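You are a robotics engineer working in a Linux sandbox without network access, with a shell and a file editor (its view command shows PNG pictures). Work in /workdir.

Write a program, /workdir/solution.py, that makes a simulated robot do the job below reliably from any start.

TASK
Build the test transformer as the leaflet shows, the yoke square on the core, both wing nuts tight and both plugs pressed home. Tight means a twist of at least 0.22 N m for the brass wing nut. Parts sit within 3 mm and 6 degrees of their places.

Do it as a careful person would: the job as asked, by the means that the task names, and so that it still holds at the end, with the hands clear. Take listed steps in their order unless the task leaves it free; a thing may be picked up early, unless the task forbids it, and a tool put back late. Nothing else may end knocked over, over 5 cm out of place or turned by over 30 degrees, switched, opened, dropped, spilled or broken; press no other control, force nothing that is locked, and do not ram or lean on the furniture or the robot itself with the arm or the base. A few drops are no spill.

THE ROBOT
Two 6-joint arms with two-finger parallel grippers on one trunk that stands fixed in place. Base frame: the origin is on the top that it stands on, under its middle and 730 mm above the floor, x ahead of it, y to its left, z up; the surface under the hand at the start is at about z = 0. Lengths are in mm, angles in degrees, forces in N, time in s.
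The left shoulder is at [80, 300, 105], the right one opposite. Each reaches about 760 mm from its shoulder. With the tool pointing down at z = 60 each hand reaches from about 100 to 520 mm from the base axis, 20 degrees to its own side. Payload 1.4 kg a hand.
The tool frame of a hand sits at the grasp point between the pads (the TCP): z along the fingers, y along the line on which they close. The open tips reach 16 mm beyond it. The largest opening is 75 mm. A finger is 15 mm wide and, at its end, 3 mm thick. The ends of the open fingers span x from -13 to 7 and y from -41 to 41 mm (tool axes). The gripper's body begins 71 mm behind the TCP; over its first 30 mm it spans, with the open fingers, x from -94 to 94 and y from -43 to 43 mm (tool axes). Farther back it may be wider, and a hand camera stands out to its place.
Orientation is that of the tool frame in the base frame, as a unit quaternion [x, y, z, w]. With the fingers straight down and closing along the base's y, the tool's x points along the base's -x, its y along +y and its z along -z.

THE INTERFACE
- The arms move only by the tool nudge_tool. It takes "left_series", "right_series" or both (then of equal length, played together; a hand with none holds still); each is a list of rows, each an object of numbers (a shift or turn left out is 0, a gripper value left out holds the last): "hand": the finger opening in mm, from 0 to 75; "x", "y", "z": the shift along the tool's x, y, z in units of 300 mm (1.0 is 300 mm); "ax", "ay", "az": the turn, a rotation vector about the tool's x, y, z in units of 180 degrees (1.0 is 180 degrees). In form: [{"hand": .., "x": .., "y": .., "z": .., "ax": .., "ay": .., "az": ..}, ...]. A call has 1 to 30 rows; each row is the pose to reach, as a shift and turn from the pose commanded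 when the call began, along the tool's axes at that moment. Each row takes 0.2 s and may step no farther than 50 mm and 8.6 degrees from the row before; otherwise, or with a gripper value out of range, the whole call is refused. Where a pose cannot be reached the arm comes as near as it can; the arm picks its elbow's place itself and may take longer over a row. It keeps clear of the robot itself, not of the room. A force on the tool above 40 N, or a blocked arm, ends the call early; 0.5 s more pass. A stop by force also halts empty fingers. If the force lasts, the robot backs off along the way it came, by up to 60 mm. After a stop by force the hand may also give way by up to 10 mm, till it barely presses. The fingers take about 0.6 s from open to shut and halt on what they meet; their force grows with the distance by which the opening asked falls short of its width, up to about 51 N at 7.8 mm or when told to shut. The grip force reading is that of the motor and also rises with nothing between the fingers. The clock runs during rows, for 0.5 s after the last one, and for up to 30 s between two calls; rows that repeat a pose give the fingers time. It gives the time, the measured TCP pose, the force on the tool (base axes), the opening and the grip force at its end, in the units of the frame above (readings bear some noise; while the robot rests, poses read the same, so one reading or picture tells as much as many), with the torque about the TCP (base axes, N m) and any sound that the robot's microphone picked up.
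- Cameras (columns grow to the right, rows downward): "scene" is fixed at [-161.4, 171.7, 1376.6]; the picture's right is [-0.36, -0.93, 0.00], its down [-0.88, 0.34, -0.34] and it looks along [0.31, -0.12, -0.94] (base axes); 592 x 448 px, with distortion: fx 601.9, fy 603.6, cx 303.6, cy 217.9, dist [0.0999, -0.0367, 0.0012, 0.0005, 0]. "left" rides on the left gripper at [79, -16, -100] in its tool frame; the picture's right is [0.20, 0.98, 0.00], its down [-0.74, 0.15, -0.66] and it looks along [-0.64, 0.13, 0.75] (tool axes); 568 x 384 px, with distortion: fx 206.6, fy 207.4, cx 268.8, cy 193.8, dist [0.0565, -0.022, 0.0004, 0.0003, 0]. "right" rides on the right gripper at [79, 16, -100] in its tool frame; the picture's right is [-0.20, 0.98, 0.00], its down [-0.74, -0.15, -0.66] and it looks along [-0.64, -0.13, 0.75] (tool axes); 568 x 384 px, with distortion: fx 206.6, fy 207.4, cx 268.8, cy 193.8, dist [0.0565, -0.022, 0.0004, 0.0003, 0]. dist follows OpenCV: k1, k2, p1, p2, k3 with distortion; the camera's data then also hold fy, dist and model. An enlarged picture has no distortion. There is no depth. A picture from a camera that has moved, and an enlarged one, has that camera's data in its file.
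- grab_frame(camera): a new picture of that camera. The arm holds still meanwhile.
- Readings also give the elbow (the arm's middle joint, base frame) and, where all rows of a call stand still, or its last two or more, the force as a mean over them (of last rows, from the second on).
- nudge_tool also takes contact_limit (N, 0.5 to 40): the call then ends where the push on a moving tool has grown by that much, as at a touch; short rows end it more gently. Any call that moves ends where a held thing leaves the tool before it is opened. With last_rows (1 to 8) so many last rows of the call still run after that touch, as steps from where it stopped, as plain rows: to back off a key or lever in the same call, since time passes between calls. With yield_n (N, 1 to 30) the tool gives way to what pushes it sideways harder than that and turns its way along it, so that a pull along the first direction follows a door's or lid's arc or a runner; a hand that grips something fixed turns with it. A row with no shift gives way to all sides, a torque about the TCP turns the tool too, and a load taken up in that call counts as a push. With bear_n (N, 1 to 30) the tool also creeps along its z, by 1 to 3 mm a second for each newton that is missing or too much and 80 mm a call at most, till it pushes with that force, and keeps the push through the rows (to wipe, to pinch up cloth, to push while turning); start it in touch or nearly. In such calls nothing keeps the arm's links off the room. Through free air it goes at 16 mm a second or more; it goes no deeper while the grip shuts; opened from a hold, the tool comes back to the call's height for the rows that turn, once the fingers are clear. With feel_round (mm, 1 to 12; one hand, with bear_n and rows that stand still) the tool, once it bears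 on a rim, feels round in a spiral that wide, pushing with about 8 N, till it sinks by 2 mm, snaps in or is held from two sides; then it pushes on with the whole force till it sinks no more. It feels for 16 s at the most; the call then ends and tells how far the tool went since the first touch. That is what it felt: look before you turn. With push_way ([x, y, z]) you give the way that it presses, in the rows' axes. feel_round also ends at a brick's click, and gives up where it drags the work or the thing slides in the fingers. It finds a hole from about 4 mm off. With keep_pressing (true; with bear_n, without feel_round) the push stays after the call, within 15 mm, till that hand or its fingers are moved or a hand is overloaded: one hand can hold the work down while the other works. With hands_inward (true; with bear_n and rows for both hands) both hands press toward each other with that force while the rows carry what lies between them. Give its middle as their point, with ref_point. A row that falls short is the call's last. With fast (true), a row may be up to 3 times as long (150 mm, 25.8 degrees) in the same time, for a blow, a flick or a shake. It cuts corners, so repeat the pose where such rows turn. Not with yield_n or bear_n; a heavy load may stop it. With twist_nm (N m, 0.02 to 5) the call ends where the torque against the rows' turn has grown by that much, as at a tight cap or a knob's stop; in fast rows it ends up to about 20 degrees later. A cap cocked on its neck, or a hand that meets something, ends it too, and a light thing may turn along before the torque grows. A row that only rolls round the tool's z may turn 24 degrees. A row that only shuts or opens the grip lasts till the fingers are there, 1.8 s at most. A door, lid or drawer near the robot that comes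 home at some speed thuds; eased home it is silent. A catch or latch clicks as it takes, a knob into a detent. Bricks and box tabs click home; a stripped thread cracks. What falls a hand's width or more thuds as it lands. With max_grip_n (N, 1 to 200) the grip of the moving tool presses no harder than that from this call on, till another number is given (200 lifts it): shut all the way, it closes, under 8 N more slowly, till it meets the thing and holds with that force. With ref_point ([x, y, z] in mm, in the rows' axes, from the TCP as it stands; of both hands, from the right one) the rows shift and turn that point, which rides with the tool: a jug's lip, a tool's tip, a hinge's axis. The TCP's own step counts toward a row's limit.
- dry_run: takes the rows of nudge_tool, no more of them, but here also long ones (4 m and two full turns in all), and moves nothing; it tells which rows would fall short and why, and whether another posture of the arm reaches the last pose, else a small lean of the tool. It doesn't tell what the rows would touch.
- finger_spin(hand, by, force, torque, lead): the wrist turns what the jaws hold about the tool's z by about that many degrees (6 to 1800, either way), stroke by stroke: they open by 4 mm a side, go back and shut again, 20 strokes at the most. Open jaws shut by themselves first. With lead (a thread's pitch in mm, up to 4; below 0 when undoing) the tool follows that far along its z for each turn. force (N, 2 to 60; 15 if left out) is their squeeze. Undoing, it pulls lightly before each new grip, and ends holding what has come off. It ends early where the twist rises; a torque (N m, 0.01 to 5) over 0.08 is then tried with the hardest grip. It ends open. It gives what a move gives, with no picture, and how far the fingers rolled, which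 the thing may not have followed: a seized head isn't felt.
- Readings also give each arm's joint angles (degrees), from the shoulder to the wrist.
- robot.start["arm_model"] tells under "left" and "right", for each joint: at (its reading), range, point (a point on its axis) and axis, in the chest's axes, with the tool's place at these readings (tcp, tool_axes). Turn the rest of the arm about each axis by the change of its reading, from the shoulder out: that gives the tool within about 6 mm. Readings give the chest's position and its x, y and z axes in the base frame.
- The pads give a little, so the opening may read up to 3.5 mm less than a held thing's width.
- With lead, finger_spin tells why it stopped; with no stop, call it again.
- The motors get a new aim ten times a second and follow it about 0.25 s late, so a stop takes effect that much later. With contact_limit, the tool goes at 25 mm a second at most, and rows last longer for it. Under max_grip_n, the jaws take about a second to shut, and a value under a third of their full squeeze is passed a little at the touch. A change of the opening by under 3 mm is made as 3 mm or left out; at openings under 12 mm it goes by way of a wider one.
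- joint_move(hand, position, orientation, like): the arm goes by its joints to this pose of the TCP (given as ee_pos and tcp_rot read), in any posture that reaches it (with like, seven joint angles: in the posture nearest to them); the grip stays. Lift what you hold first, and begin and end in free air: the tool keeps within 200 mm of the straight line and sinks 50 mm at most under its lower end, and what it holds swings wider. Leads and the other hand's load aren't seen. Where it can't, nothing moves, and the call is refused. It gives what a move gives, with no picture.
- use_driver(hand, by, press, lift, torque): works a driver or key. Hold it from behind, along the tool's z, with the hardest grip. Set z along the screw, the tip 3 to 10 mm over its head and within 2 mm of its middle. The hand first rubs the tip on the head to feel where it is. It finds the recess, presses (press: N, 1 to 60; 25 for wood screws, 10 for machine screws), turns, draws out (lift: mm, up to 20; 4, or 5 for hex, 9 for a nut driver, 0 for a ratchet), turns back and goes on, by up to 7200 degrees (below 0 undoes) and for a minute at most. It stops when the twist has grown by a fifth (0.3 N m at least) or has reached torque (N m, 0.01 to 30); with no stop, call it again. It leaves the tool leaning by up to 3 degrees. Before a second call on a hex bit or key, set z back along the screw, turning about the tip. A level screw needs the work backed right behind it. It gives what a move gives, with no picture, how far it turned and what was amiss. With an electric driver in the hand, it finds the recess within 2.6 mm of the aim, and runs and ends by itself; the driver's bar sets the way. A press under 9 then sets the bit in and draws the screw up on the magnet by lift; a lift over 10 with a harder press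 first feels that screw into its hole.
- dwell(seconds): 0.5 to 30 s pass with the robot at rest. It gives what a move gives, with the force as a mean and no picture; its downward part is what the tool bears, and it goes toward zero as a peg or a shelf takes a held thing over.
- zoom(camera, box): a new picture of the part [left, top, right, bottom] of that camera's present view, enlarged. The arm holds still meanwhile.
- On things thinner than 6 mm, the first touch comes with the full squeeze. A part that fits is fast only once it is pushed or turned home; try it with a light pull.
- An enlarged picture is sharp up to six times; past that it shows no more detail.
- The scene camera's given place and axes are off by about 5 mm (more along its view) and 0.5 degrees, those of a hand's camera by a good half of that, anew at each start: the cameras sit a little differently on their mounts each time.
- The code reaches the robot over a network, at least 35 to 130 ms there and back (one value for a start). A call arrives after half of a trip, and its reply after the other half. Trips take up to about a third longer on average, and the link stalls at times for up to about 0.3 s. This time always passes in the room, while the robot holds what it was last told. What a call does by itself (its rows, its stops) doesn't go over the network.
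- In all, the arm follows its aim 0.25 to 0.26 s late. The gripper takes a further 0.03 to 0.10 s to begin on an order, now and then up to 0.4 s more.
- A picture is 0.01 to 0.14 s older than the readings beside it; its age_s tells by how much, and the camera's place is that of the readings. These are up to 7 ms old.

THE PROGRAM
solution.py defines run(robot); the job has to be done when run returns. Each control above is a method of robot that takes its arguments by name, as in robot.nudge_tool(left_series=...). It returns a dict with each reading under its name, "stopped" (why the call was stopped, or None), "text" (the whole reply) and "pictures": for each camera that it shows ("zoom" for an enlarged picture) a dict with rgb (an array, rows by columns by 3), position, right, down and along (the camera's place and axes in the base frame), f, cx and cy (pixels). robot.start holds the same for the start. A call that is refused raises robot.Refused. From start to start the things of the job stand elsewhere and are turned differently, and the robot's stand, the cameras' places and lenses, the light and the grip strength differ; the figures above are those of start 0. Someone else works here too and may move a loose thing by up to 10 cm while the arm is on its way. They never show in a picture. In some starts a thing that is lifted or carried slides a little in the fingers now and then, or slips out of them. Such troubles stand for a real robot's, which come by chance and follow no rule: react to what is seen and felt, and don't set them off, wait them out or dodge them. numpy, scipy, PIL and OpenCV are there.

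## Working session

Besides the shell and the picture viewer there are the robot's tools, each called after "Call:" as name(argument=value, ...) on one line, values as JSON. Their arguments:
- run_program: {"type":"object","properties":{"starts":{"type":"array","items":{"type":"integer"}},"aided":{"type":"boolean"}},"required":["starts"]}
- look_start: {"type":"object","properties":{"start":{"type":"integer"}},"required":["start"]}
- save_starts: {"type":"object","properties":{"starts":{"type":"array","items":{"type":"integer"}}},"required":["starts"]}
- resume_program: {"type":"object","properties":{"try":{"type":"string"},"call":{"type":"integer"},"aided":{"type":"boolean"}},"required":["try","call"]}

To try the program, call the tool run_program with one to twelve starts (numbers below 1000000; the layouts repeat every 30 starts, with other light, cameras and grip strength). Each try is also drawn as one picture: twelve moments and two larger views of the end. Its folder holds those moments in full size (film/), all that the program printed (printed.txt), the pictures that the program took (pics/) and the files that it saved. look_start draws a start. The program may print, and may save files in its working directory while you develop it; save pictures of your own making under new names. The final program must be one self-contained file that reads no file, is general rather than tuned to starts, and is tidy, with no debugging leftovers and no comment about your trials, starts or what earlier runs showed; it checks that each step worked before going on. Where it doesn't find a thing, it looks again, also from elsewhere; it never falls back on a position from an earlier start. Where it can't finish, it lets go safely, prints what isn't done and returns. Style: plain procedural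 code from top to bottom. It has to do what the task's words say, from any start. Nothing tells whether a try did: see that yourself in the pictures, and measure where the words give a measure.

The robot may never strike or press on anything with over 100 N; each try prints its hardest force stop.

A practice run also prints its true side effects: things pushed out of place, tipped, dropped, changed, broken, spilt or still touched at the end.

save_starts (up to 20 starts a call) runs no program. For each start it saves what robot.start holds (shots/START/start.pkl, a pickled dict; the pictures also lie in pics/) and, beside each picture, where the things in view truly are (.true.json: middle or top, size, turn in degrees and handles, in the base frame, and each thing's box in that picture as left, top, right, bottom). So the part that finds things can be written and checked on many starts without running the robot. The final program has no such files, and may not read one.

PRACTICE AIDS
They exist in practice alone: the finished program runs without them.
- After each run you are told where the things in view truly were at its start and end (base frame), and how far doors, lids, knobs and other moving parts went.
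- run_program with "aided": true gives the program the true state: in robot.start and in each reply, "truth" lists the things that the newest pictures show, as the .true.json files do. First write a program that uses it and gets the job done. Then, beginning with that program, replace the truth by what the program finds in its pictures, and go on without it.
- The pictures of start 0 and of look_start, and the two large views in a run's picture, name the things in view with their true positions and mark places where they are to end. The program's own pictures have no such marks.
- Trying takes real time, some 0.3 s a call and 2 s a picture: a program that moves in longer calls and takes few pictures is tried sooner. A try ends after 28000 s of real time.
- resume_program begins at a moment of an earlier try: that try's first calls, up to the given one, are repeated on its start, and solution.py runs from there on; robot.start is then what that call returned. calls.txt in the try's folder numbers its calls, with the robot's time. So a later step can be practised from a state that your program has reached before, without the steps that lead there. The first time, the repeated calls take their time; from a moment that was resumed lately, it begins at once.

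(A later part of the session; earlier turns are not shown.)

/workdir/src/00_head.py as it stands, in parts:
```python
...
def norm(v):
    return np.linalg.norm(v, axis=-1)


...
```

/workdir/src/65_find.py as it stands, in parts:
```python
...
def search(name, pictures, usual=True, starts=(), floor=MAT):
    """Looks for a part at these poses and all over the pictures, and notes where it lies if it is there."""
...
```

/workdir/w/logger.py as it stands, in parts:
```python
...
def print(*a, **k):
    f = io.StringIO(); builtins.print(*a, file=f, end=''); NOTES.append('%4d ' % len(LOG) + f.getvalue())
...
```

```bash
cd /workdir && cat src/80_nuts* src/90_build* && cat w/full.py
```

```text
# ---------------------------------------------------------------- the wing nuts

NUT_CLEAR, NUT_GRIP = 52, 30.5  # the openings for passing round the wings and for a light grip on them
TIGHT, FIRM = 0.36, 0.43  # the readings of the twist that count and that are aimed at; they hold up to 0.1 N m of friction


def see_nut(side, name, near, unsure=4.0):
    """Looks for a nut on the stud near this pose. Notes its height and how its wings stand, and gives its pose."""
    part, (_, y, z) = S["parts"][name], apply(inv(stand_pose()), near[:3, 3])
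    shape, y = part["shape"], 90 * np.sign(y)
    picture = enlarge(side, around(apply(inv(camera_at(side)) @ stand_pose(), (0, y, z)), 38))
    back, screens = inv(camera_of(picture)), screens_for(picture, [name])
    depths, grid = depth_map(picture, screens), np.mgrid[-1:2, -1:2, -3:4].reshape(3, -1).T * (1.5, 1.5, unsure / 2)
    found = []
    for angle in HALF:
        poses = back @ scatter(stand_pose() @ shift(0, y, z) @ turn("z", angle), np.c_[grid, 0 * grid])
        like = likeness(shape, poses, picture, depths)[0]
        found.append((like.max(), poses[like.argmax()]))
    found.sort(key=lambda guess: -guess[0])
    fit = max((match(shape, pose, picture, screens, spread(1, 1, 1.5, 2, 2, 7), 0.75, depths) for _, pose in found[:3]),
              key=lambda fit: fit["worth"])
    note("nut on stud", fit)
    seen = inv(back @ stand_pose()) @ fit["pose"]
    print("   nut at", seen[:3, 3], "axis", seen[:3, 2], "yaw %.0f" % bearing(seen[:2, 0]))
    part["pose"] = stand_pose() @ shift(0, y, seen[2, 3]) @ turn("z", bearing(seen[:2, 0])) if fit["worth"] > 0.5 else None
    return None if part["pose"] is None else stand_pose() @ seen


def wing_grip(side, nut, roll, spare=1.5):
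    """The most upright tool pose at this roll that has the wings' tips of a nut between the pads."""
    outward = bearing(nut[:3, 3] - SHOULDER[side][:3, 3])
    tilts = np.array([turn("z", outward) @ turn("y", -tilt) @ turn("z", roll) @ DOWN for tilt in range(41)])
    tools = shift(*nut[:3, 3] + (0, 0, 13.5)) @ tilts @ shift(1, 0, -10)
    return tools[np.argmax(joints_for(side, shift(0, 0, 4) @ tools)[:, 3] < limits(side)[1][3] - spare)]


def wing_roll(side, nut, low):
    """The roll, from low to half a turn above it, at which the fingers close along the wings."""
    return low + (bearing(nut[:2, 0]) - bearing(nut[:3, 3] - SHOULDER[side][:3, 3]) - low) % 180


def roll_of(side, nut):
    """The roll at which the hand now is round a nut."""
    return wrap(bearing(-tool_at(side)[:2, 0]) - bearing(nut[:3, 3] - SHOULDER[side][:3, 3]))


def rolling(side, nut, first, last):
    """Joint angles that roll the hand round a nut."""
    rolls = np.linspace(first, last, int(abs(last - first) / 20) + 2)
    return [joints_for(side, wing_grip(side, nut, roll)) for roll in rolls]


def stroke(side, nut, roll):
    """Turns a nut by up to half a turn in a light grip, which slips once it bears, and rolls back.

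    Gives the roll at which its wings should then stand, or None if the grip is known to have slipped.
    """
    last = max(roll - 184, -94)
    turning, back = rolling(side, nut, roll, last), rolling(side, nut, last, last + 184)
    path = [turning[0]] * 3 + turning + [turning[-1]] * 2 + back + [back[-1]]
    gripping = len(turning) + 3
    openings = [NUT_CLEAR] + [NUT_GRIP] * gripping + [NUT_CLEAR] * (len(path) - gripping - 1)
    loads = [np.array([0, 0, -1.0, 0, 0, -0.05]) * (3 <= k < gripping) for k in range(len(path))]
    if play(side, path, openings, loads, fast=True):
        open_to(side, NUT_CLEAR)
        return None
    return last + 180


def tighten(side, nut, roll):
    """Twists a nut on by up to 50 degrees in the hardest grip. Gives the twist that it withstood, in N m."""
    arm = S[side]
    play(side, [joints_for(side, wing_grip(side, nut, roll, 5.0))] * 6, [NUT_CLEAR] * 3 + [0] * 3)
    first, force, angle, twists, most = tool_at(side), arm["force"], 0.0, [0.0], 0.0
    axis = shift(*apply(first, (-1, 0, 10)))
    while angle < 50 and most < FIRM and twists[-1] > most - 0.15:
        angle += 8 if twists[-1] < 0.22 else 3.5
        if not 30 < arm["width"] < 38 or play(side, [joints_for(side, axis @ turn("z", -angle) @ inv(axis) @ first)] * 3):
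            break
        if norm((arm["force"] - force)[:2]) > 12:  # the hand shoves the stand
            note("SHOVES", arm["force"], force)
            break
        twists.append(arm["twist"])
        most = max(most, np.mean(twists[-2:]))
        note("twist", angle, "turned %.2f" % miss_of(tool_at(side), first)[5], arm["twist"], arm["width"], arm["force"], "leeway %.1f" % leeway(side, arm["joints"]))
    play(side, [arm["joints"]] * 3, [arm["opening"], NUT_CLEAR, NUT_CLEAR])
    return most


def screw_down(name):
    """Runs a nut down its stud and tightens it. Tells whether it is tight."""
    part = S["parts"][name]
    side, nut, due, twist, bears = near_side(part["pose"]), part["pose"], None, 0.0, False
    park(other_side(side))
    if not travel(side, joints_for(side, wing_grip(side, shift(0, 0, 26) @ nut, wing_roll(side, nut, -70))), NUT_CLEAR):
        return False
    for count in range(32):
        before, nut = nut, see_nut(side, name, nut)
        if nut is None:
            rise(side, 20)
            nut = see_nut(side, name, before, 8.0)
        if nut is None:
            break
        roll, here = wing_roll(side, nut, -70), roll_of(side, nut)
        if tips_height(tool_at(side)) > nut[2, 3] + 16:
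            play(side, rolling(side, shift(0, 0, 24) @ nut, here, roll), NUT_CLEAR, fast=True)
            glide(side, wing_grip(side, nut, roll))
        elif abs(here - roll) > 12:
            play(side, rolling(side, nut, here, roll), NUT_CLEAR, fast=True)
        overdue = count % 8 == 7 and nut[2, 3] < 154.5
        if bears or overdue or (due is not None and abs(wrap(roll - due, 180)) > 25):
            snap("tighten " + name)
            twist, due = tighten(side, nut, roll), None
            bears = twist > 0.16
            if twist > TIGHT:
                break
        else:
            due = stroke(side, nut, roll)
            bears = due is None
    rise(side, 30)
    nut = None if nut is None else see_nut(side, name, nut)
    return nut is not None and nut[2, 3] < 156.5 and twist > TIGHT


# ---------------------------------------------------------------- the plugs

HOME = shift(-36.1, 0, 50)  # a plug that is pressed home, in its coil's frame
SHOULDERS = {"bridging plug": 26, "lamp plug": 18}  # the heights at which the fingertips press
STRADDLE = 17  # the opening that has a fingertip on each side of the lamp


def lean_on(side, tool, point, before, force):
    """Lets a point of the tool, which stays over this pose, press down with a force that was another before."""
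    joints = joints_for(side, shift(0, 0, (tool_at(side) - tool)[2, 3]) @ tool)
    return play(side, [joints] * 3, loads=[downward((before + force) / 2), downward(force), downward(force)], point=point)


def push_in(side, eye, base, seat, place):
    """Pushes the held plug into its sockets far enough to stand there. Tells whether it does."""
    arm, before, height = S[side], 2.0, np.inf
    tool, point = place @ inv(arm["grip"]), arm["grip"][:3, 3]
    for force in (4, 8, 12, 17, 22):
        stopped, before = lean_on(side, tool, point, before, force), force
        place = None if stopped else compare(side, eye, base, seat)
        if place is None:
            break
        height = (held_pose(side) - place)[2, 3]
        print("   pushed in", force, miss_of(held_pose(side), place), arm["force"], "read", (tool_at(side) - tool)[2, 3].round(1))
        if height < (0 if force < 12 else 2):
            break
    if not stopped:
        lean_on(side, tool, point, before, 0)
    return height < 4


def pressing_tool(side, name):
    """The pose at which both fingertips rest on top of a plug, with the hand as clear of the rest as may be."""
    plug = S["parts"][name]["pose"]
    top = apply(plug, (0, 0, SHOULDERS[name]))
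    heading = wrap(bearing(plug[:2, 0]), 180)
    tools = np.array([shift(*top) @ pointing(heading, tilt) @ shift(-5, 0, -15) for tilt in range(6, 46, 3)])
    things = things_around(name)
    costs = strain(side, tools, (-8, 25)) + np.arange(len(tools)) * 0.3
    costs += 8 - np.min([gaps(hand_balls(side, STRADDLE), shift(0, 0, rise) @ tools, things, 8) for rise in (-6, 0, 15)], axis=0)
    return tools[costs.argmin()]


def press_home(eye, name, coil):
    """Presses a plug with the fingertips, harder each time, till it is heard and seen to be home. Tells whether it is."""
    part = S["parts"][name]
    side = near_side(S["parts"][coil]["pose"])
    seen, before, snapped = inspect(eye, name, coil), np.inf, False
    for force in (24, 33, 42, 55):
        if seen is None or norm((seen - HOME)[:2, 3]) > 2.5 or seen[2, 2] < 0.99:
            return False
        print("   plug stands", miss_of(nearest_alike(name, seen, HOME), HOME))
        park(other_side(side))
        if not travel(side, joints_for(side, shift(0, 0, 22) @ pressing_tool(side, name)), STRADDLE):
            return False
        see_part(side, name, 2.0)
        snap("press " + name)
        tool, last = pressing_tool(side, name), 0.0
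        glide(side, tool, 8)
        for step in np.linspace(0, force, int(force / 6) + 2)[1:]:
            stopped, last = lean_on(side, tool, (5, 0, 15), last, step), step
            print("   press %.0f" % step, miss_of(tool_at(side), tool), S[side]["force"])
            if stopped or S["snapped"]:
                break
        snapped = snapped or S["snapped"]
        if not stopped:
            lean_on(side, tool, (5, 0, 15), last, 0)
        rise(side, 24)
        seen = inspect(side, name, coil)
        if seen is not None:
            proud = (seen - HOME)[2, 3]
            print("   proud", proud)
            if (proud < 2.0 if snapped else proud < 0.8 and before - proud < 0.4):
                return True
            before = proud
    return seen is not None and before < (3.0 if snapped else 1.5)


# ---------------------------------------------------------------- the job

# The leaflet's steps: the part, its base, where the hand leaves it there, and the height above that at which it enters.
STEPS = [("left spacer", "stand", shift(0, 42, 54), 66), ("right spacer", "stand", shift(0, -42, 54), 66),
         ("red coil", "stand", shift(0, 42, 62), 58), ("blue coil", "stand", shift(0, -42, 62), 58),
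         ("plate", "stand", shift(0, 0, 112), 8), ("yoke", "stand", shift(0, 0, 120), 0), ("bar", "stand", shift(0, 0, 146), 22),
         ("left nut", "stand", shift(0, 90, 160.5), 7.5), ("right nut", "stand", shift(0, -90, 160.5), 7.5),
         ("bridging plug", "red coil", shift(0, 0, 7) @ HOME, 8), ("lamp plug", "blue coil", shift(0, 0, 7) @ HOME, 8)]


def swap_twins(name, only_if_nearer):
    """Lets the left and the right one of a pair of loose parts change names. Tells whether they did."""
    if not name.startswith("left"):
        return False
    one, other = S["parts"][name], S["parts"][name.replace("left", "right")]
    if other["pose"] is None or (only_if_nearer and one["pose"] is not None and one["pose"][1, 3] > other["pose"][1, 3]):
        return False
    S["parts"][name], S["parts"][name.replace("left", "right")] = other, one
    return True


def secure(eye, name, base, seat):
    """Finishes a part that was left on its seat and checks it. Tells whether it is as the leaflet wants it."""
    part = S["parts"][name]
    if part["kind"] == "nut":
        done = screw_down(name)
        seat = inv(stand_pose()) @ part["pose"] if done else None
    elif "plug" in name:
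        done, seat = press_home(eye, name, base), HOME
    else:
        seen = inspect(eye, name, base)
        done = seen is not None and sits(name, seen, seat)
    part["seat"] = S["parts"][base]["seat"] @ seat if done else None
    if done:
        part["pose"] = stand_pose() @ part["seat"]
    return done


def fit_part(name, base, seat, entry):
    """Does one step of the leaflet, and makes up for what goes wrong in it. Tells whether it is done."""
    swap_twins(name, True)
    side, swapped, misses = "right", False, 0
    for _ in range(24):
        part = S["parts"][name]
        if any(S[side]["holds"] for side in SIDES) or (part["pose"] is None and not find(name)):
            return False
        snap("plan " + name)
        step = 30 if part["kind"] == "nut" else PERIODS.get(part["kind"], 180)
        goals = np.array([S["parts"][base]["pose"] @ seat @ turn("z", angle) for angle in range(0, 360, step)])
        off = (part["pose"] - goals[0])[:3, 3]
        if part["kind"] in SMALL and norm(off[:2]) < 2.5 and off[2] < entry - 2 or sits(name, part["pose"], goals[0]):
            if secure(side, name, base, seat):
                return True
            if part["pose"] is None or part["kind"] in SMALL and norm((part["pose"] - goals[0])[:2, 3]) < 2.5:
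                continue
        if part["kind"] in SMALL and misses > 3 and push(name):
            misses = 0
            continue
        move, final = plan(name, goals, entry)
        if move is None:
            if not swapped and swap_twins(name, False):
                swapped = True
            elif not make_room(name):
                return False
            continue
        side, grip, width, goal = move
        note("PLAN " + name, side, final, "tilt %.0f > %.0f" % (np.degrees(np.arccos(-(part["pose"] @ grip)[2, 2])), np.degrees(np.arccos(-(goal @ grip)[2, 2]))), "width", width, "to", goal[:3, 3])
        turned_seat = inv(S["parts"][base]["pose"]) @ goal
        misses = 0 if pick(side, name, grip, width) else misses + 1
        if misses:
            note("WENT WRONG pick " + name)
            free_hand(side)
        elif not (set_on(side, base, turned_seat, entry) if final else put_down(side, goal)):
            note("WENT WRONG place " + name)
            blame(side, name, grip, 20 if holding(side) else 5)
            free_hand(side)
            if final:
                follow_stand(side)
        elif final and secure(other_side(side) if name in ("yoke", "bar") else side, name, base, seat):
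            return True
    return False


def build():
    """Builds the transformer step by step, as far as that works."""
    if not (spot_stand() and all(calibrate_arm(side) and park(side) for side in SIDES)):
        return
    S["headroom"] = 95
    look_round()
    for name, *place in STEPS:
        if not fit_part(name, *place):
            return
        note("DONE " + name)
        S["done"].append(name)
        if name == "bar":
            del S["parts"]["bar"]
            S["parts"]["stand"].update(kind="stand with bar", shape=SHAPES["stand with bar"])


def run(robot):
    begin(robot)
    try:
        build()
    except robot.Refused as refusal:
        print("The robot refused a call:", refusal)
    for side in SIDES:
        with suppress(robot.Refused):
            free_hand(side)
            park(side)
    undone = [name for name, *_ in STEPS if name not in S["done"]]
    print("Not done: " + ", ".join(undone) if undone else "The transformer is built.")
class Cap(Exception): pass
_logged=logged
def logged(robot):
    out=_logged(robot)
    def guard(f):
        def g(**k):
            if S.get('time',0)>CAP_T or len(LOG)>CAP_N: raise Cap()
            return f(**k)
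        return g
    out.nudge_tool=guard(out.nudge_tool);return out
CAP_T,CAP_N=1500,850
_fit_part=fit_part
FAILED=[]
def fit_part(name,*place):
    ok=_fit_part(name,*place)
    if not ok and KINDS[name] in SMALL:
        print('GAVE UP',name);FAILED.append(name)
        for side in SIDES: free_hand(side)
        return True
    return ok
_run=run
def run(robot):
    try: _run(logged(robot))
    except Cap: print('CAPPED')
    except Exception: print(traceback.format_exc())
    finally:
        snap('end');save_log()
        builtins.print('\n'.join([l[:70] for l in NOTES if any(k in l for k in('WRONG','FELL','PUSH','thud','crack','Traceback','Not done','is built','SNAP end','GAVE','CAPPED','WEDGED','SHOVES','ASTRAY','FOLLOW'))][-10:]))
```

```bash
cd /workdir && cat src/40_room* src/60_look* src/15_parts*
```

```text
# ---------------------------------------------------------------- keeping clear of things

# A finger from its tip on: z, the x of its back edge, its thickness.
FINGER = np.array([(16, -5, 3), (-12, -29, 9.5), (-32, -49, 16), (-45, -75, 21), (-52, -93, 23), (-60, -93, 24)])
# Round the stand: the table, the board, and the strip behind it with the basket and the leaflet.
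ROOM = model(fill=[("any", block((-900, 900), (-900, 900), (-90, 0))), ("any", block((-145, 185), (-440, 440), (-90, MAT))),
                   *[("any", block((x, 900), (-900, 900), (0, z))) for x, z in ((193, 124), (240, 175), (300, 280))]])
TRUNK = model(fill=[("any", block((-40, 40), (-40, 40), (0, 800)))]
              + [("any", block((15, 105), (y - 50, y + 50), (0, 150))) for y in (-300, 300)])
FOREARM = model(fill=[("any", block((-40, 290), (-45, 45), (-40, 110)))])
WRIST = model(fill=[("any", block((-35, 110), (-40, 40), (-40, 95)))])
HAND = model(fill=[("any", block((-95, 100), (-65, 65), (-250, 16)))])
# The middles of balls that cover an arm, as steps (ahead + 1j * up) along its forearm, its wrist and its hand.
ARM_BALLS = np.array([(x + 40j, 0, 0) for x in (0, 60, 120, 180)]
                     + [(245 + 60j, *steps) for steps in ((0, 0), (74, 0), (74 + 56j, 0), (74, 35))])
# Changes of the shoulder, the elbow and the wrist that raise the hand.
DETOURS = [(0, 0, 0), (-4, 0, 0), (-8, 0, 0), (-14, 0, 0), (-14, 8, 0), (-22, 0, 0), (-24, 14, 0), (-32, 0, 0), (-36, 14, 0),
           (-45, 5, 0), (0, -12, 12), (0, -25, 25), (-10, -30, 40), (0, -15, 0), (0, -30, 0), (0, -25, -20)]


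@lru_cache(maxsize=None)
def hand_model(opening):
    """The hand as it hides things from the cameras."""
    solids = [block((-94, 10), (-43, 43), (-85, -57)), block((-80, -8), (-36, 36), (-200, -85))]
    for s in (1, -1):
        for rows in zip(FINGER, FINGER[1:]):
            solids.append(np.array([(x, s * (opening / 2 + y), z) for z, back, thick in rows
                                    for x in (back, 6.5) for y in (0, thick)]))
    return model(fill=[("any", p) for p in solids])


@lru_cache(maxsize=None)
def hand_balls(side, opening):
    """Balls (x, y, z, radius) that cover the hand, with more to spare the farther they are from the tips."""
    balls = []
    for z in (16, 13, 9, 4, -2, -9, -17, -26, -35, -44, -52, -60):
        back, thick = (np.interp(-z, -FINGER[:, 0], FINGER[:, k]) for k in (1, 2))
        spare = 0.04 * (16 - z)
        balls += [(x, s * (opening / 2 + y), z, spare) for s in (1, -1) for y in (spare, thick)
                  for x in np.linspace(back, 6, 3 + int((16 - z) / 9))]
    balls += [(x, y, -71, 17) for x in np.linspace(-80, -4, 6) for y in np.linspace(-30, 30, 5)]
    balls += [(-44, 0, z, 36) for z in (-100, -125, -150)]
    camera = np.array([86, -18 if side == "left" else 18, -107])
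    balls += [(*p, 11) for p in np.linspace((-15, 0, -125), camera, 10)] + [(*camera, 24)]
    return np.array(balls, float)


def held_balls(shape, grip):
    """Points on a held part, in the tool's frame."""
    edges = shape["edges"]
    points = edges[::max(1, len(edges) // 150), :3]
    return np.c_[apply(grip, points), np.zeros(len(points))]


def other_side(side):
    return "right" if side == "left" else "left"


def things_around(but=None):
    """The room, and then all things in it but one, as obstacles: (model, the inverse of its pose)."""
    return [(ROOM, inv(board_pose()))] + [(part["shape"], inv(part["pose"])) for name, part in S["parts"].items()
                                          if part["pose"] is not None and name != but]


def arm_obstacles(side):
    frames = true_chain(side, S[side]["joints"])
    return [(FOREARM, inv(frames[2])), (WRIST, inv(frames[3])), (HAND, inv(frames[6]))]


def obstacles(side):
    """All that an arm has to keep clear of."""
    return things_around() + arm_obstacles(other_side(side))


def gaps(balls, poses, things, most=25.0):
    """For each pose: the least distance between balls in its frame and these obstacles."""
    least = np.full(len(poses), float(most))
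    for shape, back in things:
        local = back @ poses
        points = balls[:, :3] @ local[:, :3, :3].transpose(0, 2, 1) + local[:, None, :3, 3]
        reach = balls[:, 3:] + most
        pose, ball = np.nonzero(((points > shape["corners"][0] - reach) & (points < shape["corners"][-1] + reach)).all(-1))
        if len(pose):
            beyond = np.abs(points[pose, ball][:, None] - shape["middles"]) - shape["halves"]
            distance = norm(np.maximum(beyond, 0)) + np.minimum(beyond.max(-1), 0)
            np.minimum.at(least, pose, distance.min(1) - balls[ball, 3])
    return least


def gap(balls, pose, things):
    return gaps(balls, pose[None], things)[0]


def link_gaps(side, joints, things):
    """For each set of joint angles: the least distance of the forearm and the wrist from the obstacles and the trunk."""
    yaw, upper, elbow, wrist, aside, _ = np.radians(joints).T[..., None]
    on_forearm, on_wrist, on_hand = ARM_BALLS.T
    plane = 20 + (264j + (on_forearm + (on_wrist + on_hand * np.cos(aside)) * np.exp(-1j * wrist))
                  * np.exp(-1j * elbow)) * np.exp(-1j * upper)
    ground = (plane.real + 1j * on_hand * np.sin(aside)) * np.exp(1j * yaw)
    poses = np.tile(EYE, (plane.size, 1, 1))
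    poses[:, :3, 3] = apply(SHOULDER[side], np.stack([ground.real, ground.imag, plane.imag], -1)).reshape(-1, 3)
    least = gaps(np.array([(0, 0, 0, 46.0)]), poses, things + [(TRUNK, EYE)]).reshape(plane.shape).min(1)
    return np.minimum(least, camera_gaps(side, joints))


def camera_gaps(side, joints):
    """For each set of joint angles: the least distance of the hand's camera from its own upper arm and shoulder."""
    _, upper, elbow, wrist, aside, roll = np.radians(joints).T
    off = -18 if side == "left" else 18
    y, z = off * np.cos(roll) + 130 * np.sin(roll), off * np.sin(roll) - 130 * np.cos(roll)
    beyond, across = 74 + 59 * np.cos(aside) - y * np.sin(aside), 59 * np.sin(aside) + y * np.cos(aside)
    plane = 264j + (245 + 60j + (beyond + 1j * z) * np.exp(-1j * wrist)) * np.exp(-1j * elbow)
    from_arm = np.hypot(np.abs(plane - 1j * np.clip(plane.imag, 0, 264)), across) - 42
    plane = 20 + plane * np.exp(-1j * upper)
    return np.minimum(from_arm, np.hypot(np.abs(plane - 1j * np.minimum(plane.imag, 0)), across) - 48) - 24


def arm_gap(side, joints, balls, things):
    return min(gap(balls, tool_at(side, joints), things), link_gaps(side, joints[None], things)[0])


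def moving_balls(side, opening=None):
    """The hand with what it holds."""
    arm = S[side]
    balls = hand_balls(side, round(arm["opening"] if opening is None else opening))
    if arm["holds"]:
        balls = np.vstack([balls, held_balls(S["parts"][arm["holds"]]["shape"], arm["grip"])])
    return balls


def strides(a, b, millimetres, degrees):
    """How many steps of that size the tool needs between two sets of joint angles."""
    poses = [chain(EYE, q)[6] for q in np.linspace(a, b, 7)]
    return 6 * max((np.array(apart(p, q)) / (millimetres, degrees)).max() for p, q in zip(poses, poses[1:]))


def find_way(side, goal, opening, margin):
    """Joint angles to pass on a free way to the goal: straight, or by as small a detour as will do."""
    start, balls, things = S[side]["joints"], moving_balls(side, opening), obstacles(side)
    spare = [min(margin, arm_gap(side, q, balls, things) - 1.5) for q in (start, goal)]
    known = {}

    def free(a, b):
        if (key := (*a, *b)) not in known:
            count = int(strides(a, b, 14, 5)) + 2
            first, last = (s if q is end else margin for s, q, end in zip(spare, (a, b), (start, goal)))
            known[key] = all(arm_gap(side, a + (b - a) * k / count, balls, things)
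                             >= min(margin, first + 2 * k - 2, last + 2 * (count - k) - 2)
                             for k in sorted(range(1, count + 1), key=lambda k: k % 4))
        return known[key]

    for pair in sorted(((a, b) for a in DETOURS for b in DETOURS), key=lambda pair: np.abs(pair).sum()):
        vias = [np.clip(q + (0, *detour, 0, 0), *limits(side)) for q, detour in zip((start, goal), pair) if any(detour)]
        way = [start, *vias, goal]
        if all(free(a, b) for a, b in zip(way, way[1:])):
            return way[1:]
    return None


# ---------------------------------------------------------------- taking pictures

def camera_pose(shot):
    pose = shift(*shot["position"])
    pose[:3, :3] = Rotation.from_matrix(np.array([shot["right"], shot["down"], shot["along"]]).T).as_matrix()
    return pose


def box_around(lens, points):
    """The part of a camera's view that shows these points of its frame."""
    size = np.array(lens["rgb"].shape[1::-1])
    flat = points[:, :2] / np.maximum(points[:, 2:], 10)
    flat *= 1 + lens["dist"][0] * np.minimum(norm(flat), 1)[:, None] ** 2 * 0.7
    pixels = np.clip(flat * lens["f"] + (lens["cx"], lens["cy"]), 0, size)
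    half = size / 2 * np.clip((np.ptp(pixels, axis=0) / size).max(), 1 / 6, 1)
    middle = np.clip((pixels.min(0) + pixels.max(0)) / 2, half, size - half)
    return np.round(np.r_[middle - half, middle + half]).astype(int).tolist()


def enlarge(side, points):
    """An enlarged picture of a hand's camera that shows these points of its frame."""
    shot = S["robot"].zoom(camera=side, box=box_around(S[side]["lens"], points))["pictures"]["zoom"]
    S[side]["joints"] = solve(SHOULDER[side], camera_pose(shot) @ inv(S[side]["read mount"]))
    other = tool_at(other_side(side))
    return dict(prepare(shot, S[side]["mat"]), side=side, joints=S[side]["joints"], width=S[side]["width"],
                other=other if norm((other - tool_at(side))[:3, 3]) < 450 else None)


def around(centre, radius):
    """Points round a place, for framing it."""
    return centre + radius * np.vstack([np.eye(3), -np.eye(3)])


def camera_of(picture):
    return camera_at(picture["side"], picture["joints"])


def screens_for(picture, without=()):
    """What may hide things in a hand camera's picture, in its frame."""
    side, back = picture["side"], inv(camera_of(picture))
    screens = [(part["shape"], back @ part["pose"], 0.3) for name, part in S["parts"].items()
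               if part["pose"] is not None and name not in without]
    hands = [(S[side], inv(S[side]["mount"]), picture["width"], 1.5)]
    if picture["other"] is not None:
        hands.append((S[other_side(side)], back @ picture["other"], S[other_side(side)]["width"], 3.0))
    for arm, tool, width, growth in hands:
        screens.append((hand_model(round(width)), tool, growth))
        if arm["holds"] and arm["holds"] not in without:
            screens.append((S["parts"][arm["holds"]]["shape"], tool @ arm["grip"], 0.7))
    return screens


def viewpoints(side, target, distances, way=(0, 0, -1)):
    """Joint angles from which the camera has the target clear of the fingers, best first.

    Best is to look along the given way from the first distance, with little travel.
    """
    arm = S[side]
    heading = bearing(target - SHOULDER[side][:3, 3])
    turns = np.array([pointing(heading + h, t) for h in range(-120, 121, 20) for t in range(-30, 61, 6)])
    poses, costs = [], []
    for rank, distance in enumerate(distances):
        for above in (16, 23, 30):
            sight = turn("x", above)[:3, 2] * distance
            tools = turns.copy()
            tools[:, :3, 3] = target - turns[:, :3, :3] @ apply(arm["mount"], sight)
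            slant = np.degrees(np.arccos(np.clip(turns[:, :3, :3] @ arm["mount"][:3, :3] @ unit(sight) @ way, -1, 1)))
            poses.append(tools)
            costs.append(np.maximum(slant, 12) + 8 * rank)
    joints = joints_for(side, np.vstack(poses))
    costs = np.concatenate(costs) + 0.15 * np.abs(joints - arm["joints"]).max(1)
    balls, things = moving_balls(side), obstacles(side)
    usable = np.flatnonzero(leeway(side, joints) > 1)
    for k in usable[np.argsort(costs[usable])]:
        tool = tool_at(side, joints[k])
        if apply(tool, balls[:, :3])[:, 2].min() > S["headroom"] and arm_gap(side, joints[k], balls, things) > 18:
            yield joints[k]


def go_and_see(side, target, distances, way=(0, 0, -1)):
    """Brings the camera to where it sees the target well."""
    for _, joints in zip(range(4), viewpoints(side, np.asarray(target, float), distances, way)):
        if travel(side, joints):
            return True
    return False


# ---------------------------------------------------------------- the parts and how they may lie

MAT, FOOT = 10.0, 28.4  # the heights of the board's mat and of the stand's foot
ROUND, HALF, QUARTER = range(0, 360, 15), range(0, 180, 12), range(0, 90, 15)
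ON_SIDE = [turn("y", 90), turn("x", 90), turn("x", -90), turn("x", 180)]


def resting(shape, attitude=EYE, raised=0.0):
    """The pose in which a model lies on the mat in this attitude."""
    return shift(0, 0, MAT + raised - apply(attitude, shape["edges"][:, :3])[:, 2].min()) @ attitude


def rests(kind):
    """How a part may lie, the usual ways first: (pose, the turns about the vertical that differ)."""
    shape = SHAPES[kind]
    if kind in ("plate", "bar"):
        return [(resting(shape, raised=12), HALF), (resting(shape), HALF)]
    if kind.endswith("coil"):
        return [(resting(shape, attitude), ROUND) for attitude in (EYE, *ON_SIDE)]
    if kind.endswith("plug"):
        odd = [(resting(shape, turn("x", 90)), ROUND)] + [(resting(shape, turn("x", 180)), HALF)] * (kind == "bridging plug")
        return [(resting(shape, turn("y", 90)), ROUND), (resting(shape, raised=1), HALF), *odd]
    if kind == "nut":  # upright, on the hub and one wing, or on the hub's rim and both wings
        lying = [turn("y", 90) @ turn("z", 19.5), turn("y", 90) @ turn("z", -19.5), turn("y", 124)]
        return [(resting(shape), HALF)] + [(resting(shape, attitude), ROUND) for attitude in lying]
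    return [(resting(shape), QUARTER if kind == "spacer" else HALF)]
```

```bash
cd /workdir && cat src/10_shapes* src/25_paint*
```

```text
# ---------------------------------------------------------------- solid models

def block(x, y, z, rounded=0.0):
    """The corner points of a box with these ranges."""
    corners = np.array([(a, b, c) for a in x for b in y for c in z], float)
    if not rounded:
        return corners
    out = np.sign(corners - corners.mean(0))
    ways = unit(np.array([(a, b, 3 - a - b) for a in range(4) for b in range(4 - a)], float))
    return (corners[:, None] + rounded * out[:, None] * (ways - 1)).reshape(-1, 3)


def rod(x, y, rings, facets=16):
    """The points of an upright round body with rings of (radius, z)."""
    a = np.arange(facets) * 2 * np.pi / facets
    return np.vstack([np.c_[x + r * np.cos(a), y + r * np.sin(a), np.full(facets, z)] for r, z in rings])


def faces_of(points):
    planes = ConvexHull(points).equations
    return planes[np.unique(planes.round(4), axis=0, return_index=True)[1]]


def edges_of(points, spacing):
    """Samples of a convex body's edges: point, direction, both faces' normals, length, sharpness."""
    hull, rows = ConvexHull(points), []
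    for i, corners in enumerate(hull.simplices):
        for k, j in enumerate(hull.neighbors[i]):
            n1, n2 = hull.equations[i, :3], hull.equations[j, :3]
            if j > i and n1 @ n2 < 0.9999:
                a, b = points[corners[k - 1]], points[corners[k - 2]]
                count = int(np.ceil(norm(b - a) / spacing))
                along = a + (b - a) * ((np.arange(count) + 0.5) / count)[:, None]
                rest = np.r_[unit(b - a), n1, n2, norm(b - a) / count, n1 @ n2 < 0.6]
                rows.append(np.c_[along, np.tile(rest, (count, 1))])
    return np.vstack(rows)


def model(bodies=(), fill=(), outlines=(), hollows=(), spacing=1.0):
    """Bodies and fill are (paint, points) and hide things; bodies, outlines and hollows have edges."""
    edges = [edges_of(p, spacing) for p in (*[p for _, p in bodies], *outlines)]
    for points in hollows:
        rim = edges_of(points, spacing)
        rim[:, 6:12] = 0
        edges.append(rim[rim[:, 13] > 0])
    paints, solids = zip(*bodies, *fill)
    low, high = np.array([p.min(0) for p in solids]), np.array([p.max(0) for p in solids])
    return {"edges": np.vstack([np.zeros((0, 14)), *edges]), "paints": paints,
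            "faces": [faces_of(p) for p in solids], "middles": (low + high) / 2, "halves": (high - low) / 2,
            "corners": block(*zip(low.min(0), high.max(0)))}


def pierced(paint, x, y, z, at=(0.0,)):
    """A slab with square holes for the core's legs, as the arguments of model()."""
    h = 13.6
    cuts = [-y] + [c + s for c in at for s in (-h, h)] + [y]
    fill = [block((-x, -h), (-y, y), z), block((h, x), (-y, y), z)]
    fill += [block((-x, x), cuts[i:i + 2], z) for i in range(0, len(cuts), 2)]
    return {"fill": [(paint, p) for p in fill], "outlines": [block((-x, x), (-y, y), z)],
            "hollows": [block((-h, h), (c - h, c + h), z) for c in at]}


def stand_model(*more):
    bodies = [("slate", block((-60, 60), (-105, 105), (14, 28.4), 3.6)), ("dark", block((-13, 13), (-29, 29), (28, 54))), *more]
    for s, paint in ((1, "red"), (-1, "blue")):
        bodies += [("dark", block((-13, 13), (s * 29, s * 55), (28, 120))),
                   ("any", rod(0, s * 90, [(6, 28), (6, 145.7)], 6)),
                   ("any", rod(0, s * 90, [(3, 145.7), (3, 167.2), (2.2, 168)])),
                   (paint, block((-54, -42), (s * 27, s * 57), (27, 28.5)))]
        bodies += [("dark", block((t * 13.3, t * 23.8), (s * 18.2, s * 65.7), (28.3, 53.8))) for t in (1, -1)]
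    return model(bodies, spacing=1.5)


def coil_model(paint):
    top, bottom = pierced(paint, 28, 28, (47.5, 50)), pierced(paint, 28, 28, (0, 2.5))
    winding = [("copper", block((-25, 25), (-25, 25), (2.5, 44), 3))]
    sockets = [rod(-36.1, y, [(r, 49), (r, 50)], 24) for y in (-9.5, 9.5) for r in (2.3, 3.6)]
    return model([(paint, block((-44, -25), (-18.8, 18.8), (31, 50)))], top["fill"] + bottom["fill"] + winding,
                 top["outlines"] + bottom["outlines"], top["hollows"] + sockets)


def nut_model():
    wing = [(6.5, 1.25), (16.5, 7.9), (17, 9.3), (17, 17.6), (16.3, 19.2), (15.2, 19.9), (10.9, 19.9), (9.9, 19.3), (6.5, 12.1)]
    wings = [np.array([(x, s * y, z) for x in (-1.5, 1.5) for y, z in wing]) for s in (1, -1)]
    return model([("brass", p) for p in (rod(0, 0, [(7.5, 0), (7.5, 11)], 32), *wings)],
                 hollows=[rod(0, 0, [(3.36, 0), (3.36, 11)], 24)], spacing=0.7)


def plug_model(paint, height, extras=()):
    pins = [("brass", rod(0, y, [(1.88, 0), (1.88, -14), (1.1, -15)])) for y in (-9.5, 9.5)]
    return model([(paint, block((-6.5, 6.5), (-16, 16), (0, height), 2)), *pins, *extras], spacing=0.8)


BULB = rod(0, 0, [(5.9 * np.cos(a), 28.45 + 5.9 * np.sin(a)) for a in np.radians(range(-50, 76, 25))])
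SHAPES = {
    "stand": stand_model(),
    "stand with bar": stand_model(("steel", block((-11, 11), (-102, 102), (146, 154)))),
    "spacer": model(**pierced("tan", 24, 24, (0, 8))),
    "red coil": coil_model("red"),
    "blue coil": coil_model("blue"),
    "plate": model(**pierced("brown", 24, 68, (0, 6), (-42, 42))),
    "yoke": model([("dark", block((-13, 13), (-55, 55), (0, 26)))]),
    "bar": model([("steel", block((-11, 11), (-102, 102), (0, 8)))],
                 hollows=[rod(0, y, [(3.7, 7), (3.7, 8)], 24) for y in (-90, 90)]),
    "nut": nut_model(),
    "bridging plug": plug_model("dark", 26),
    "lamp plug": plug_model("yellow", 18, [("any", rod(0, 0, [(5, 18), (5, 22.45)])), ("any", BULB)]),
    "holder": model([("tan", block((-15, 15), (-65, 65), (0, 16)))],
                    hollows=[rod(0, y, [(2.7, 15), (2.7, 16)]) for y in (-49.5, -30.5, 30.5, 49.5)]),
    "plate rack": model([("tan", block((-30, 30), (s * 59.4, s * 67), (0, 11.8))) for s in (1, -1)]),
    "bar rack": model([("tan", block((-24.6, 24.6), (s * 56.2, s * 63.6), (0, 11.8))) for s in (1, -1)]),
}


def tips_model(opening):
    """The outlines of the fingertips."""
    points = np.array([(5.1, 0, 14.8), (6.2, 0, 13.7), (-5.4, 0, 14.8), (5.1, 1.5, 14.8), (6.2, 2.55, 13.7), (-5.4, 1.5, 14.8),
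                       (6.05, -0.1, -6), (-23.1, -0.1, -6), (6.05, 6.2, -6), (-23.1, 3, -6)])
    tips = model([("dark", (points + (0, opening / 2, 0)) * (1, s, 1)) for s in (1, -1)], spacing=0.4)
    tips["edges"] = tips["edges"][tips["edges"][:, 2] > -5.5]
    tips["edges"][:, 13] = 0
    return tips


# ---------------------------------------------------------------- finding things by their paints

# The ranges of log(red / green), log(blue / green) and log(brightness), each against the mat's.
PAINTS = {"red": ((0.6, 9), (-0.35, 0.1), (-9, 9)), "blue": ((-0.5, 0.25), (0.2, 0.9), (-9, 9)),
          "brass": ((0.2, 0.65), (-9, -0.22), (-9, 9)), "brown": ((0.38, 0.7), (-0.38, -0.13), (-0.7, 0.2)),
          "dark": ((0.18, 0.33), (-0.18, 0.02), (-9, -0.15)), "tan": ((0.3, 0.52), (-0.58, -0.25), (-0.7, 0.5)),
          "yellow": ((0.22, 0.5), (-9, -0.6), (-0.4, 0.6)), "steel": ((0.15, 0.33), (-0.2, -0.05), (0.05, 9)),
          "slate": ((-0.03, 0.12), (0.07, 0.14), (-0.5, 0.3))}


def tints(image):
    logs = np.log(image[::2, ::2].astype(np.float32) + 6)
    return np.dstack([logs[..., 0] - logs[..., 1], logs[..., 2] - logs[..., 1], logs.max(-1)])


def mat_tint(tint, guess=(-0.27, 0.14, 5.1), within=(0.17, 0.15, 0.8)):
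    """The mat's colour in a picture: that of the pixels which are near the guess."""
    mat = (np.abs(tint - guess) < within).all(-1)
    return np.median(tint[mat], axis=0) if mat.mean() > 0.03 else np.array(guess)


def paint_map(picture, paint):
    """How much each pixel of a picture, at half its size, looks like a paint."""
    if "tints" not in picture:
        tint = tints(picture["image"])
        picture["tints"] = tint - mat_tint(tint, picture["mat"], (0.09, 0.05, 0.6))
    if paint not in picture:
        low, high = np.array(PAINTS[paint]).T
        beyond = np.maximum(np.maximum(low - picture["tints"], picture["tints"] - high), 0) / (0.045, 0.045, 0.15)
        deep_shade = np.clip(-0.6 - picture["tints"][..., 2], 0, 0.6) * (paint == "dark")
        picture[paint] = np.maximum(np.exp(-0.5 * (beyond ** 2).sum(-1)), deep_shade)
    return picture[paint]


def depth_map(picture, screens):
    """How far the nearest of the screens is from the camera, at a quarter of the picture's size."""
    height, width = picture["image"].shape[:2]
    pixels = np.stack(np.meshgrid(np.arange(0, width, 4), np.arange(0, height, 4)), -1)
    rays = np.c_[((pixels - picture["middle"]) / picture["f"]).reshape(-1, 2), np.ones(pixels.size // 2)]
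    depths = [cast(rays, shape, pose, growth + 0.5)[0] for shape, pose, growth in screens]
    return np.min([np.full(len(rays), np.inf), *depths], axis=0).reshape(pixels.shape[:2])


def look_up(values, pixels, step):
    cells = np.clip(np.rint(pixels / step).astype(int), 0, np.array(values.shape[1::-1]) - 1)
    return values[cells[..., 1], cells[..., 0]]


def swatch(shape, pose, across=20):
    """Points that show on a model at this pose, with their paints, and points just around it, with none."""
    growth = 2 + 0.04 * np.ptp(shape["corners"], axis=0).min()
    corners = apply(pose, shape["corners"] + growth * np.sign(shape["corners"] - shape["corners"].mean(0)))
    middle, size, angle = cv2.minAreaRect((corners[:, :2] / np.maximum(corners[:, 2:], 20)).astype(np.float32))
    step = np.sqrt(size[0] * size[1]) / across
    grid = np.stack(np.meshgrid(*[np.arange(step / 2, s, step) - s / 2 for s in size]), -1).reshape(-1, 2)
    rays = np.c_[grid @ turn("z", -angle)[:2, :2] + middle, np.ones(len(grid))]
    shares, solids = cast(rays, shape, pose)
    shares[solids < 0] = cast(rays[solids < 0], shape, pose, growth)[0]
    hit = np.isfinite(shares)
    return apply(inv(pose), rays[hit] * shares[hit, None]), np.array([*shape["paints"], ""])[solids[hit]]


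def likeness(shape, poses, picture, depths, across=20):
    """For like poses of a model: how well its paints show in the picture, and how much of it is in view."""
    points, paints = swatch(shape, poses[0], across)
    points = points @ poses[:, :3, :3].transpose(0, 2, 1) + poses[:, None, :3, 3]
    pixels = to_pixels(picture, points)
    inside, nearest = in_picture(picture, pixels, 0), look_up(depths, pixels, 4)
    seen, total, weight = inside & (nearest > points[..., 2] - 2), 0.0, 1e-9
    for paint in PAINTS.keys() & set(paints):
        own = paints == paint
        share = seen[:, own] / np.sqrt(own.sum())
        total = total + (share * look_up(paint_map(picture, paint), pixels[:, own], 2)).sum(1)
        weight = weight + share.sum(1) + 0.05 * np.sqrt(own.sum())
    rim = paints == ""
    free = (inside & np.isinf(nearest))[:, rim]
    spill = (free * look_up(paint_map(picture, shape["paints"][0]), pixels[:, rim], 2)).sum(1) / (free.sum(1) + 2)
    return total / weight - 0.6 * spill, seen[:, ~rim].sum(1) / max((~rim).sum(), 1)


def scatter(pose, sixes):
    poses = np.tile(EYE, (len(sixes), 1, 1))
    poses[:, :3, :3], poses[:, :3, 3] = Rotation.from_rotvec(np.radians(sixes[:, 3:])).as_matrix(), sixes[:, :3]
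    return pose @ poses


def align_paints(shape, pose, picture, depths, doubt):
    """The pose, within the doubt, at which a model's paints show best."""
    random, stiffness = np.random.default_rng(1), np.linalg.inv(doubt)
    mean, width = np.zeros(6), 1.5 * doubt
    for _ in range(6):
        sixes = np.vstack([mean, random.multivariate_normal(mean, width, 300, method="eigh")])
        score = likeness(shape, scatter(pose, sixes), picture, depths, 28)[0]
        best = sixes[np.argsort(0.004 * ((sixes @ stiffness) * sixes).sum(1) - score)[:25]]
        mean, width = best.mean(0), 0.8 * np.cov(best.T) + 0.2 * width
    return pose @ from_six(mean)


def judge(fit, shape, picture, depths):
    """Adds to a fit how much of the model is in view, and its worth from 0 to 1."""
    like, seen = likeness(shape, fit["pose"][None], picture, depths, 28)
    worth = (fit["met"] * np.clip(like[0] + 0.35, 0, 1) + 0.4 * max(like[0] - 0.65, 0)) * min(1, fit["count"] / 30)
    return dict(fit, seen=seen[0], like=like[0], worth=worth)


def match(shape, pose, picture, screens, doubt, good=0.75, depths=None):
    """Fits a model that is near this pose: by its edges, and unless that is good, by its paints first.

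    A fit that could slide along the edges which it has met is also tried farther along them.
    """
    depths = depth_map(picture, screens) if depths is None else depths
    random, fits = np.random.default_rng(2), []

    def fit_from(first, prior, reaches=(8, 5, 3, 2)):
        return judge(refine(shape, first, [picture], screens, doubt, reaches, prior), shape, picture, depths)

    for attempt in range(7):
        if attempt == 1:
            aligned = align_paints(shape, pose, picture, depths, doubt)
        first = pose if attempt == 0 else aligned
        if attempt > 1:
            first = first @ from_six(0.35 * random.multivariate_normal(np.zeros(6), doubt, method="eigh"))
        fits.append(fit_from(first, pose) if attempt == 1 else fit_from(first, pose, (16, 11, 8, 5, 3, 2)))
        if fits[-1]["worth"] > good + 0.1 - 0.03 * attempt:
            break
    best = max(fits, key=lambda fit: fit["worth"])
    if best["support"] > 0.45 or best["met"] < 0.45:
        return best
    slides = [shift(*pixels * best["slide"]) for pixels in (-47, -37, -27, -17, -8, 8, 17, 27, 37, 47)]
    fits = [fit_from(best["pose"] @ slide, pose @ slide) for slide in slides]
    return max([best] + [fit for fit in fits if fit["support"] > 0.45], key=lambda fit: fit["worth"] + 0.3 * fit["support"])


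def blobs(picture, paint, size, camera, height, depths, area):
    """The places at this height, inside the area, where unexplained patches of a paint and of that size show."""
    rows, columns = depths.shape
    pixels = np.stack(np.meshgrid(np.arange(columns), np.arange(rows)), -1) * 4.0
    rays = np.dstack([(pixels - picture["middle"]) / picture["f"], np.ones(depths.shape)]) @ camera[:3, :3].T
    far = (height - camera[2, 3]) / np.minimum(rays[..., 2], -0.05)
    places = camera[:3, 3] + rays * far[..., None]
    inside = ((places[..., :2] > area[0]) & (places[..., :2] < area[1])).all(-1) & np.isinf(depths)
    if not inside.any():
        return []
    patch = cv2.resize(paint_map(picture, paint), (columns, rows), interpolation=cv2.INTER_AREA) * inside
    sigma = 0.3 * size * picture["f"] / np.median(far[inside]) / 4
    strength = cv2.GaussianBlur(patch, (0, 0), sigma) - 0.6 * cv2.GaussianBlur(patch, (0, 0), 2.5 * sigma)
    peaks = (strength == cv2.dilate(strength, np.ones((2 * int(sigma) + 3,) * 2))) & (strength > 0.1)
    return places[peaks][np.argsort(-strength[peaks])][:5]


def planar_doubt(shape, pose, *deviations):
    """A doubt along the base's axes about a model's middle, in the model's own frame."""
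    lever = carry(inv(pose) @ shift(*apply(pose, shape["corners"].mean(0))))
    return lever @ spread(*deviations) @ lever.T


def guesses(shape, ways, picture, camera, depths, area):
    """Where a model may lie in a picture, going by its paints: (score, pose, how far off it may be)."""
    middle, extent, back = shape["corners"].mean(0), np.ptp(shape["corners"], axis=0), inv(camera)
    size = 0.8 * np.sqrt(np.prod(np.sort(extent)[1:]))
    for place in blobs(picture, shape["paints"][0], size, camera, apply(ways[0][0], middle)[2] + 4, depths, area):
        for rest, turns in ways:
            rest = shift(*-apply(rest, middle)[:2]) @ rest
            steps = np.maximum(np.abs(rest[:2, :3]) @ extent, 30) * 0.09
            grid = np.array([(0, 0)] + [(i, j) for i in range(-3, 4) for j in range(-3, 4)]) * steps
            for angle in turns:
                poses = scatter(shift(*place[:2]) @ turn("z", angle), np.c_[grid, np.zeros((len(grid), 4))]) @ rest
                like, seen = likeness(shape, back @ poses, picture, depths, 15)
                corners = shape["corners"] @ poses[:, :2, :3].transpose(0, 2, 1) + poses[:, None, :2, 3]
                score = like * np.minimum(seen + 0.15, 1) * ((corners > area[0]) & (corners < area[1])).all((1, 2))
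                yield score.max(), poses[score.argmax()], steps.mean()
```

```bash
cd /workdir && cat runs/015_start*/notes.txt | grep -E " see (left|right) spacer| see (red|blue) coil| see plate| see yoke| see bar" | python3 -c "
import sys,re,collections
d=collections.defaultdict(list)
for l in sys.stdin:
    m=re.search(r'see (.*) met (\S+) like (\S+) seen (\S+) n (\d+)',l)
    if not m: continue
    n,met,like,seen,c=m.group(1),*map(float,m.groups()[1:])
    w=(met*min(max(like+.35,0),1)+.4*max(like-.65,0))*min(1,c/30)
    d[n.replace('left ','').replace('right ','')].append(round(w,2))
for k,v in d.items(): print(k,len(v),sorted(v)[:16], 'median',sorted(v)[len(v)//2])
"; grep -h "at part" runs/015_start*/notes.txt | python3 -c "
import sys,re,numpy as np
v=[]
for l in sys.stdin:
    x=[float(a) for a in re.findall(r'-?\d+\.?\d*',l.split('at part')[1])]
    v.append(np.linalg.norm(x[:3]))
v=np.sort(v);print(len(v),np.percentile(v,[50,75,90,95]).round(1),v[-12:].round(1))
"; grep -n "def pointing" -A6 src/30_arm.py
```

```text
spacer 72 [0.04, 0.04, 0.88, 0.89, 0.89, 0.89, 0.9, 0.91, 0.91, 0.92, 0.93, 0.93, 0.93, 0.93, 0.93, 0.94] median 1.04
red coil 45 [0.01, 0.29, 0.32, 0.4, 0.43, 0.55, 0.6, 0.76, 0.76, 0.79, 0.79, 0.81, 0.81, 0.81, 0.82, 0.82] median 0.87
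blue coil 43 [0.66, 0.68, 0.71, 0.73, 0.76, 0.76, 0.77, 0.79, 0.79, 0.79, 0.8, 0.8, 0.8, 0.81, 0.81, 0.81] median 0.84
plate 18 [0.8, 0.91, 0.95, 0.98, 0.98, 0.99, 1.0, 1.01, 1.01, 1.01, 1.01, 1.02, 1.03, 1.03, 1.03, 1.03] median 1.01
yoke 18 [0.76, 0.87, 0.88, 0.9, 0.92, 0.92, 0.93, 0.94, 0.98, 0.99, 1.0, 1.01, 1.01, 1.02, 1.02, 1.05] median 0.99
bar 28 [0.77, 0.84, 0.89, 0.89, 0.93, 0.95, 0.96, 0.96, 0.96, 0.97, 0.98, 1.0, 1.0, 1.02, 1.02, 1.03] median 1.02
167 [1.  1.6 3.1 4.4] [ 3.7  3.7  3.9  4.6  5.1  5.2  6.2  6.3  9.2  9.3 12.1 14.4]
36:def pointing(heading, tilt=0.0, lean=0.0):
37-    """A tool that points down, tilted toward this heading, which is away from its camera."""
38-    return turn("z", heading) @ turn("y", -tilt) @ turn("x", lean) @ DOWN
39-
40-
41-# ---------------------------------------------------------------- calibration
42-# The unknowns: for each arm the error of its base (6), its joints (6) and its tool (6),
```

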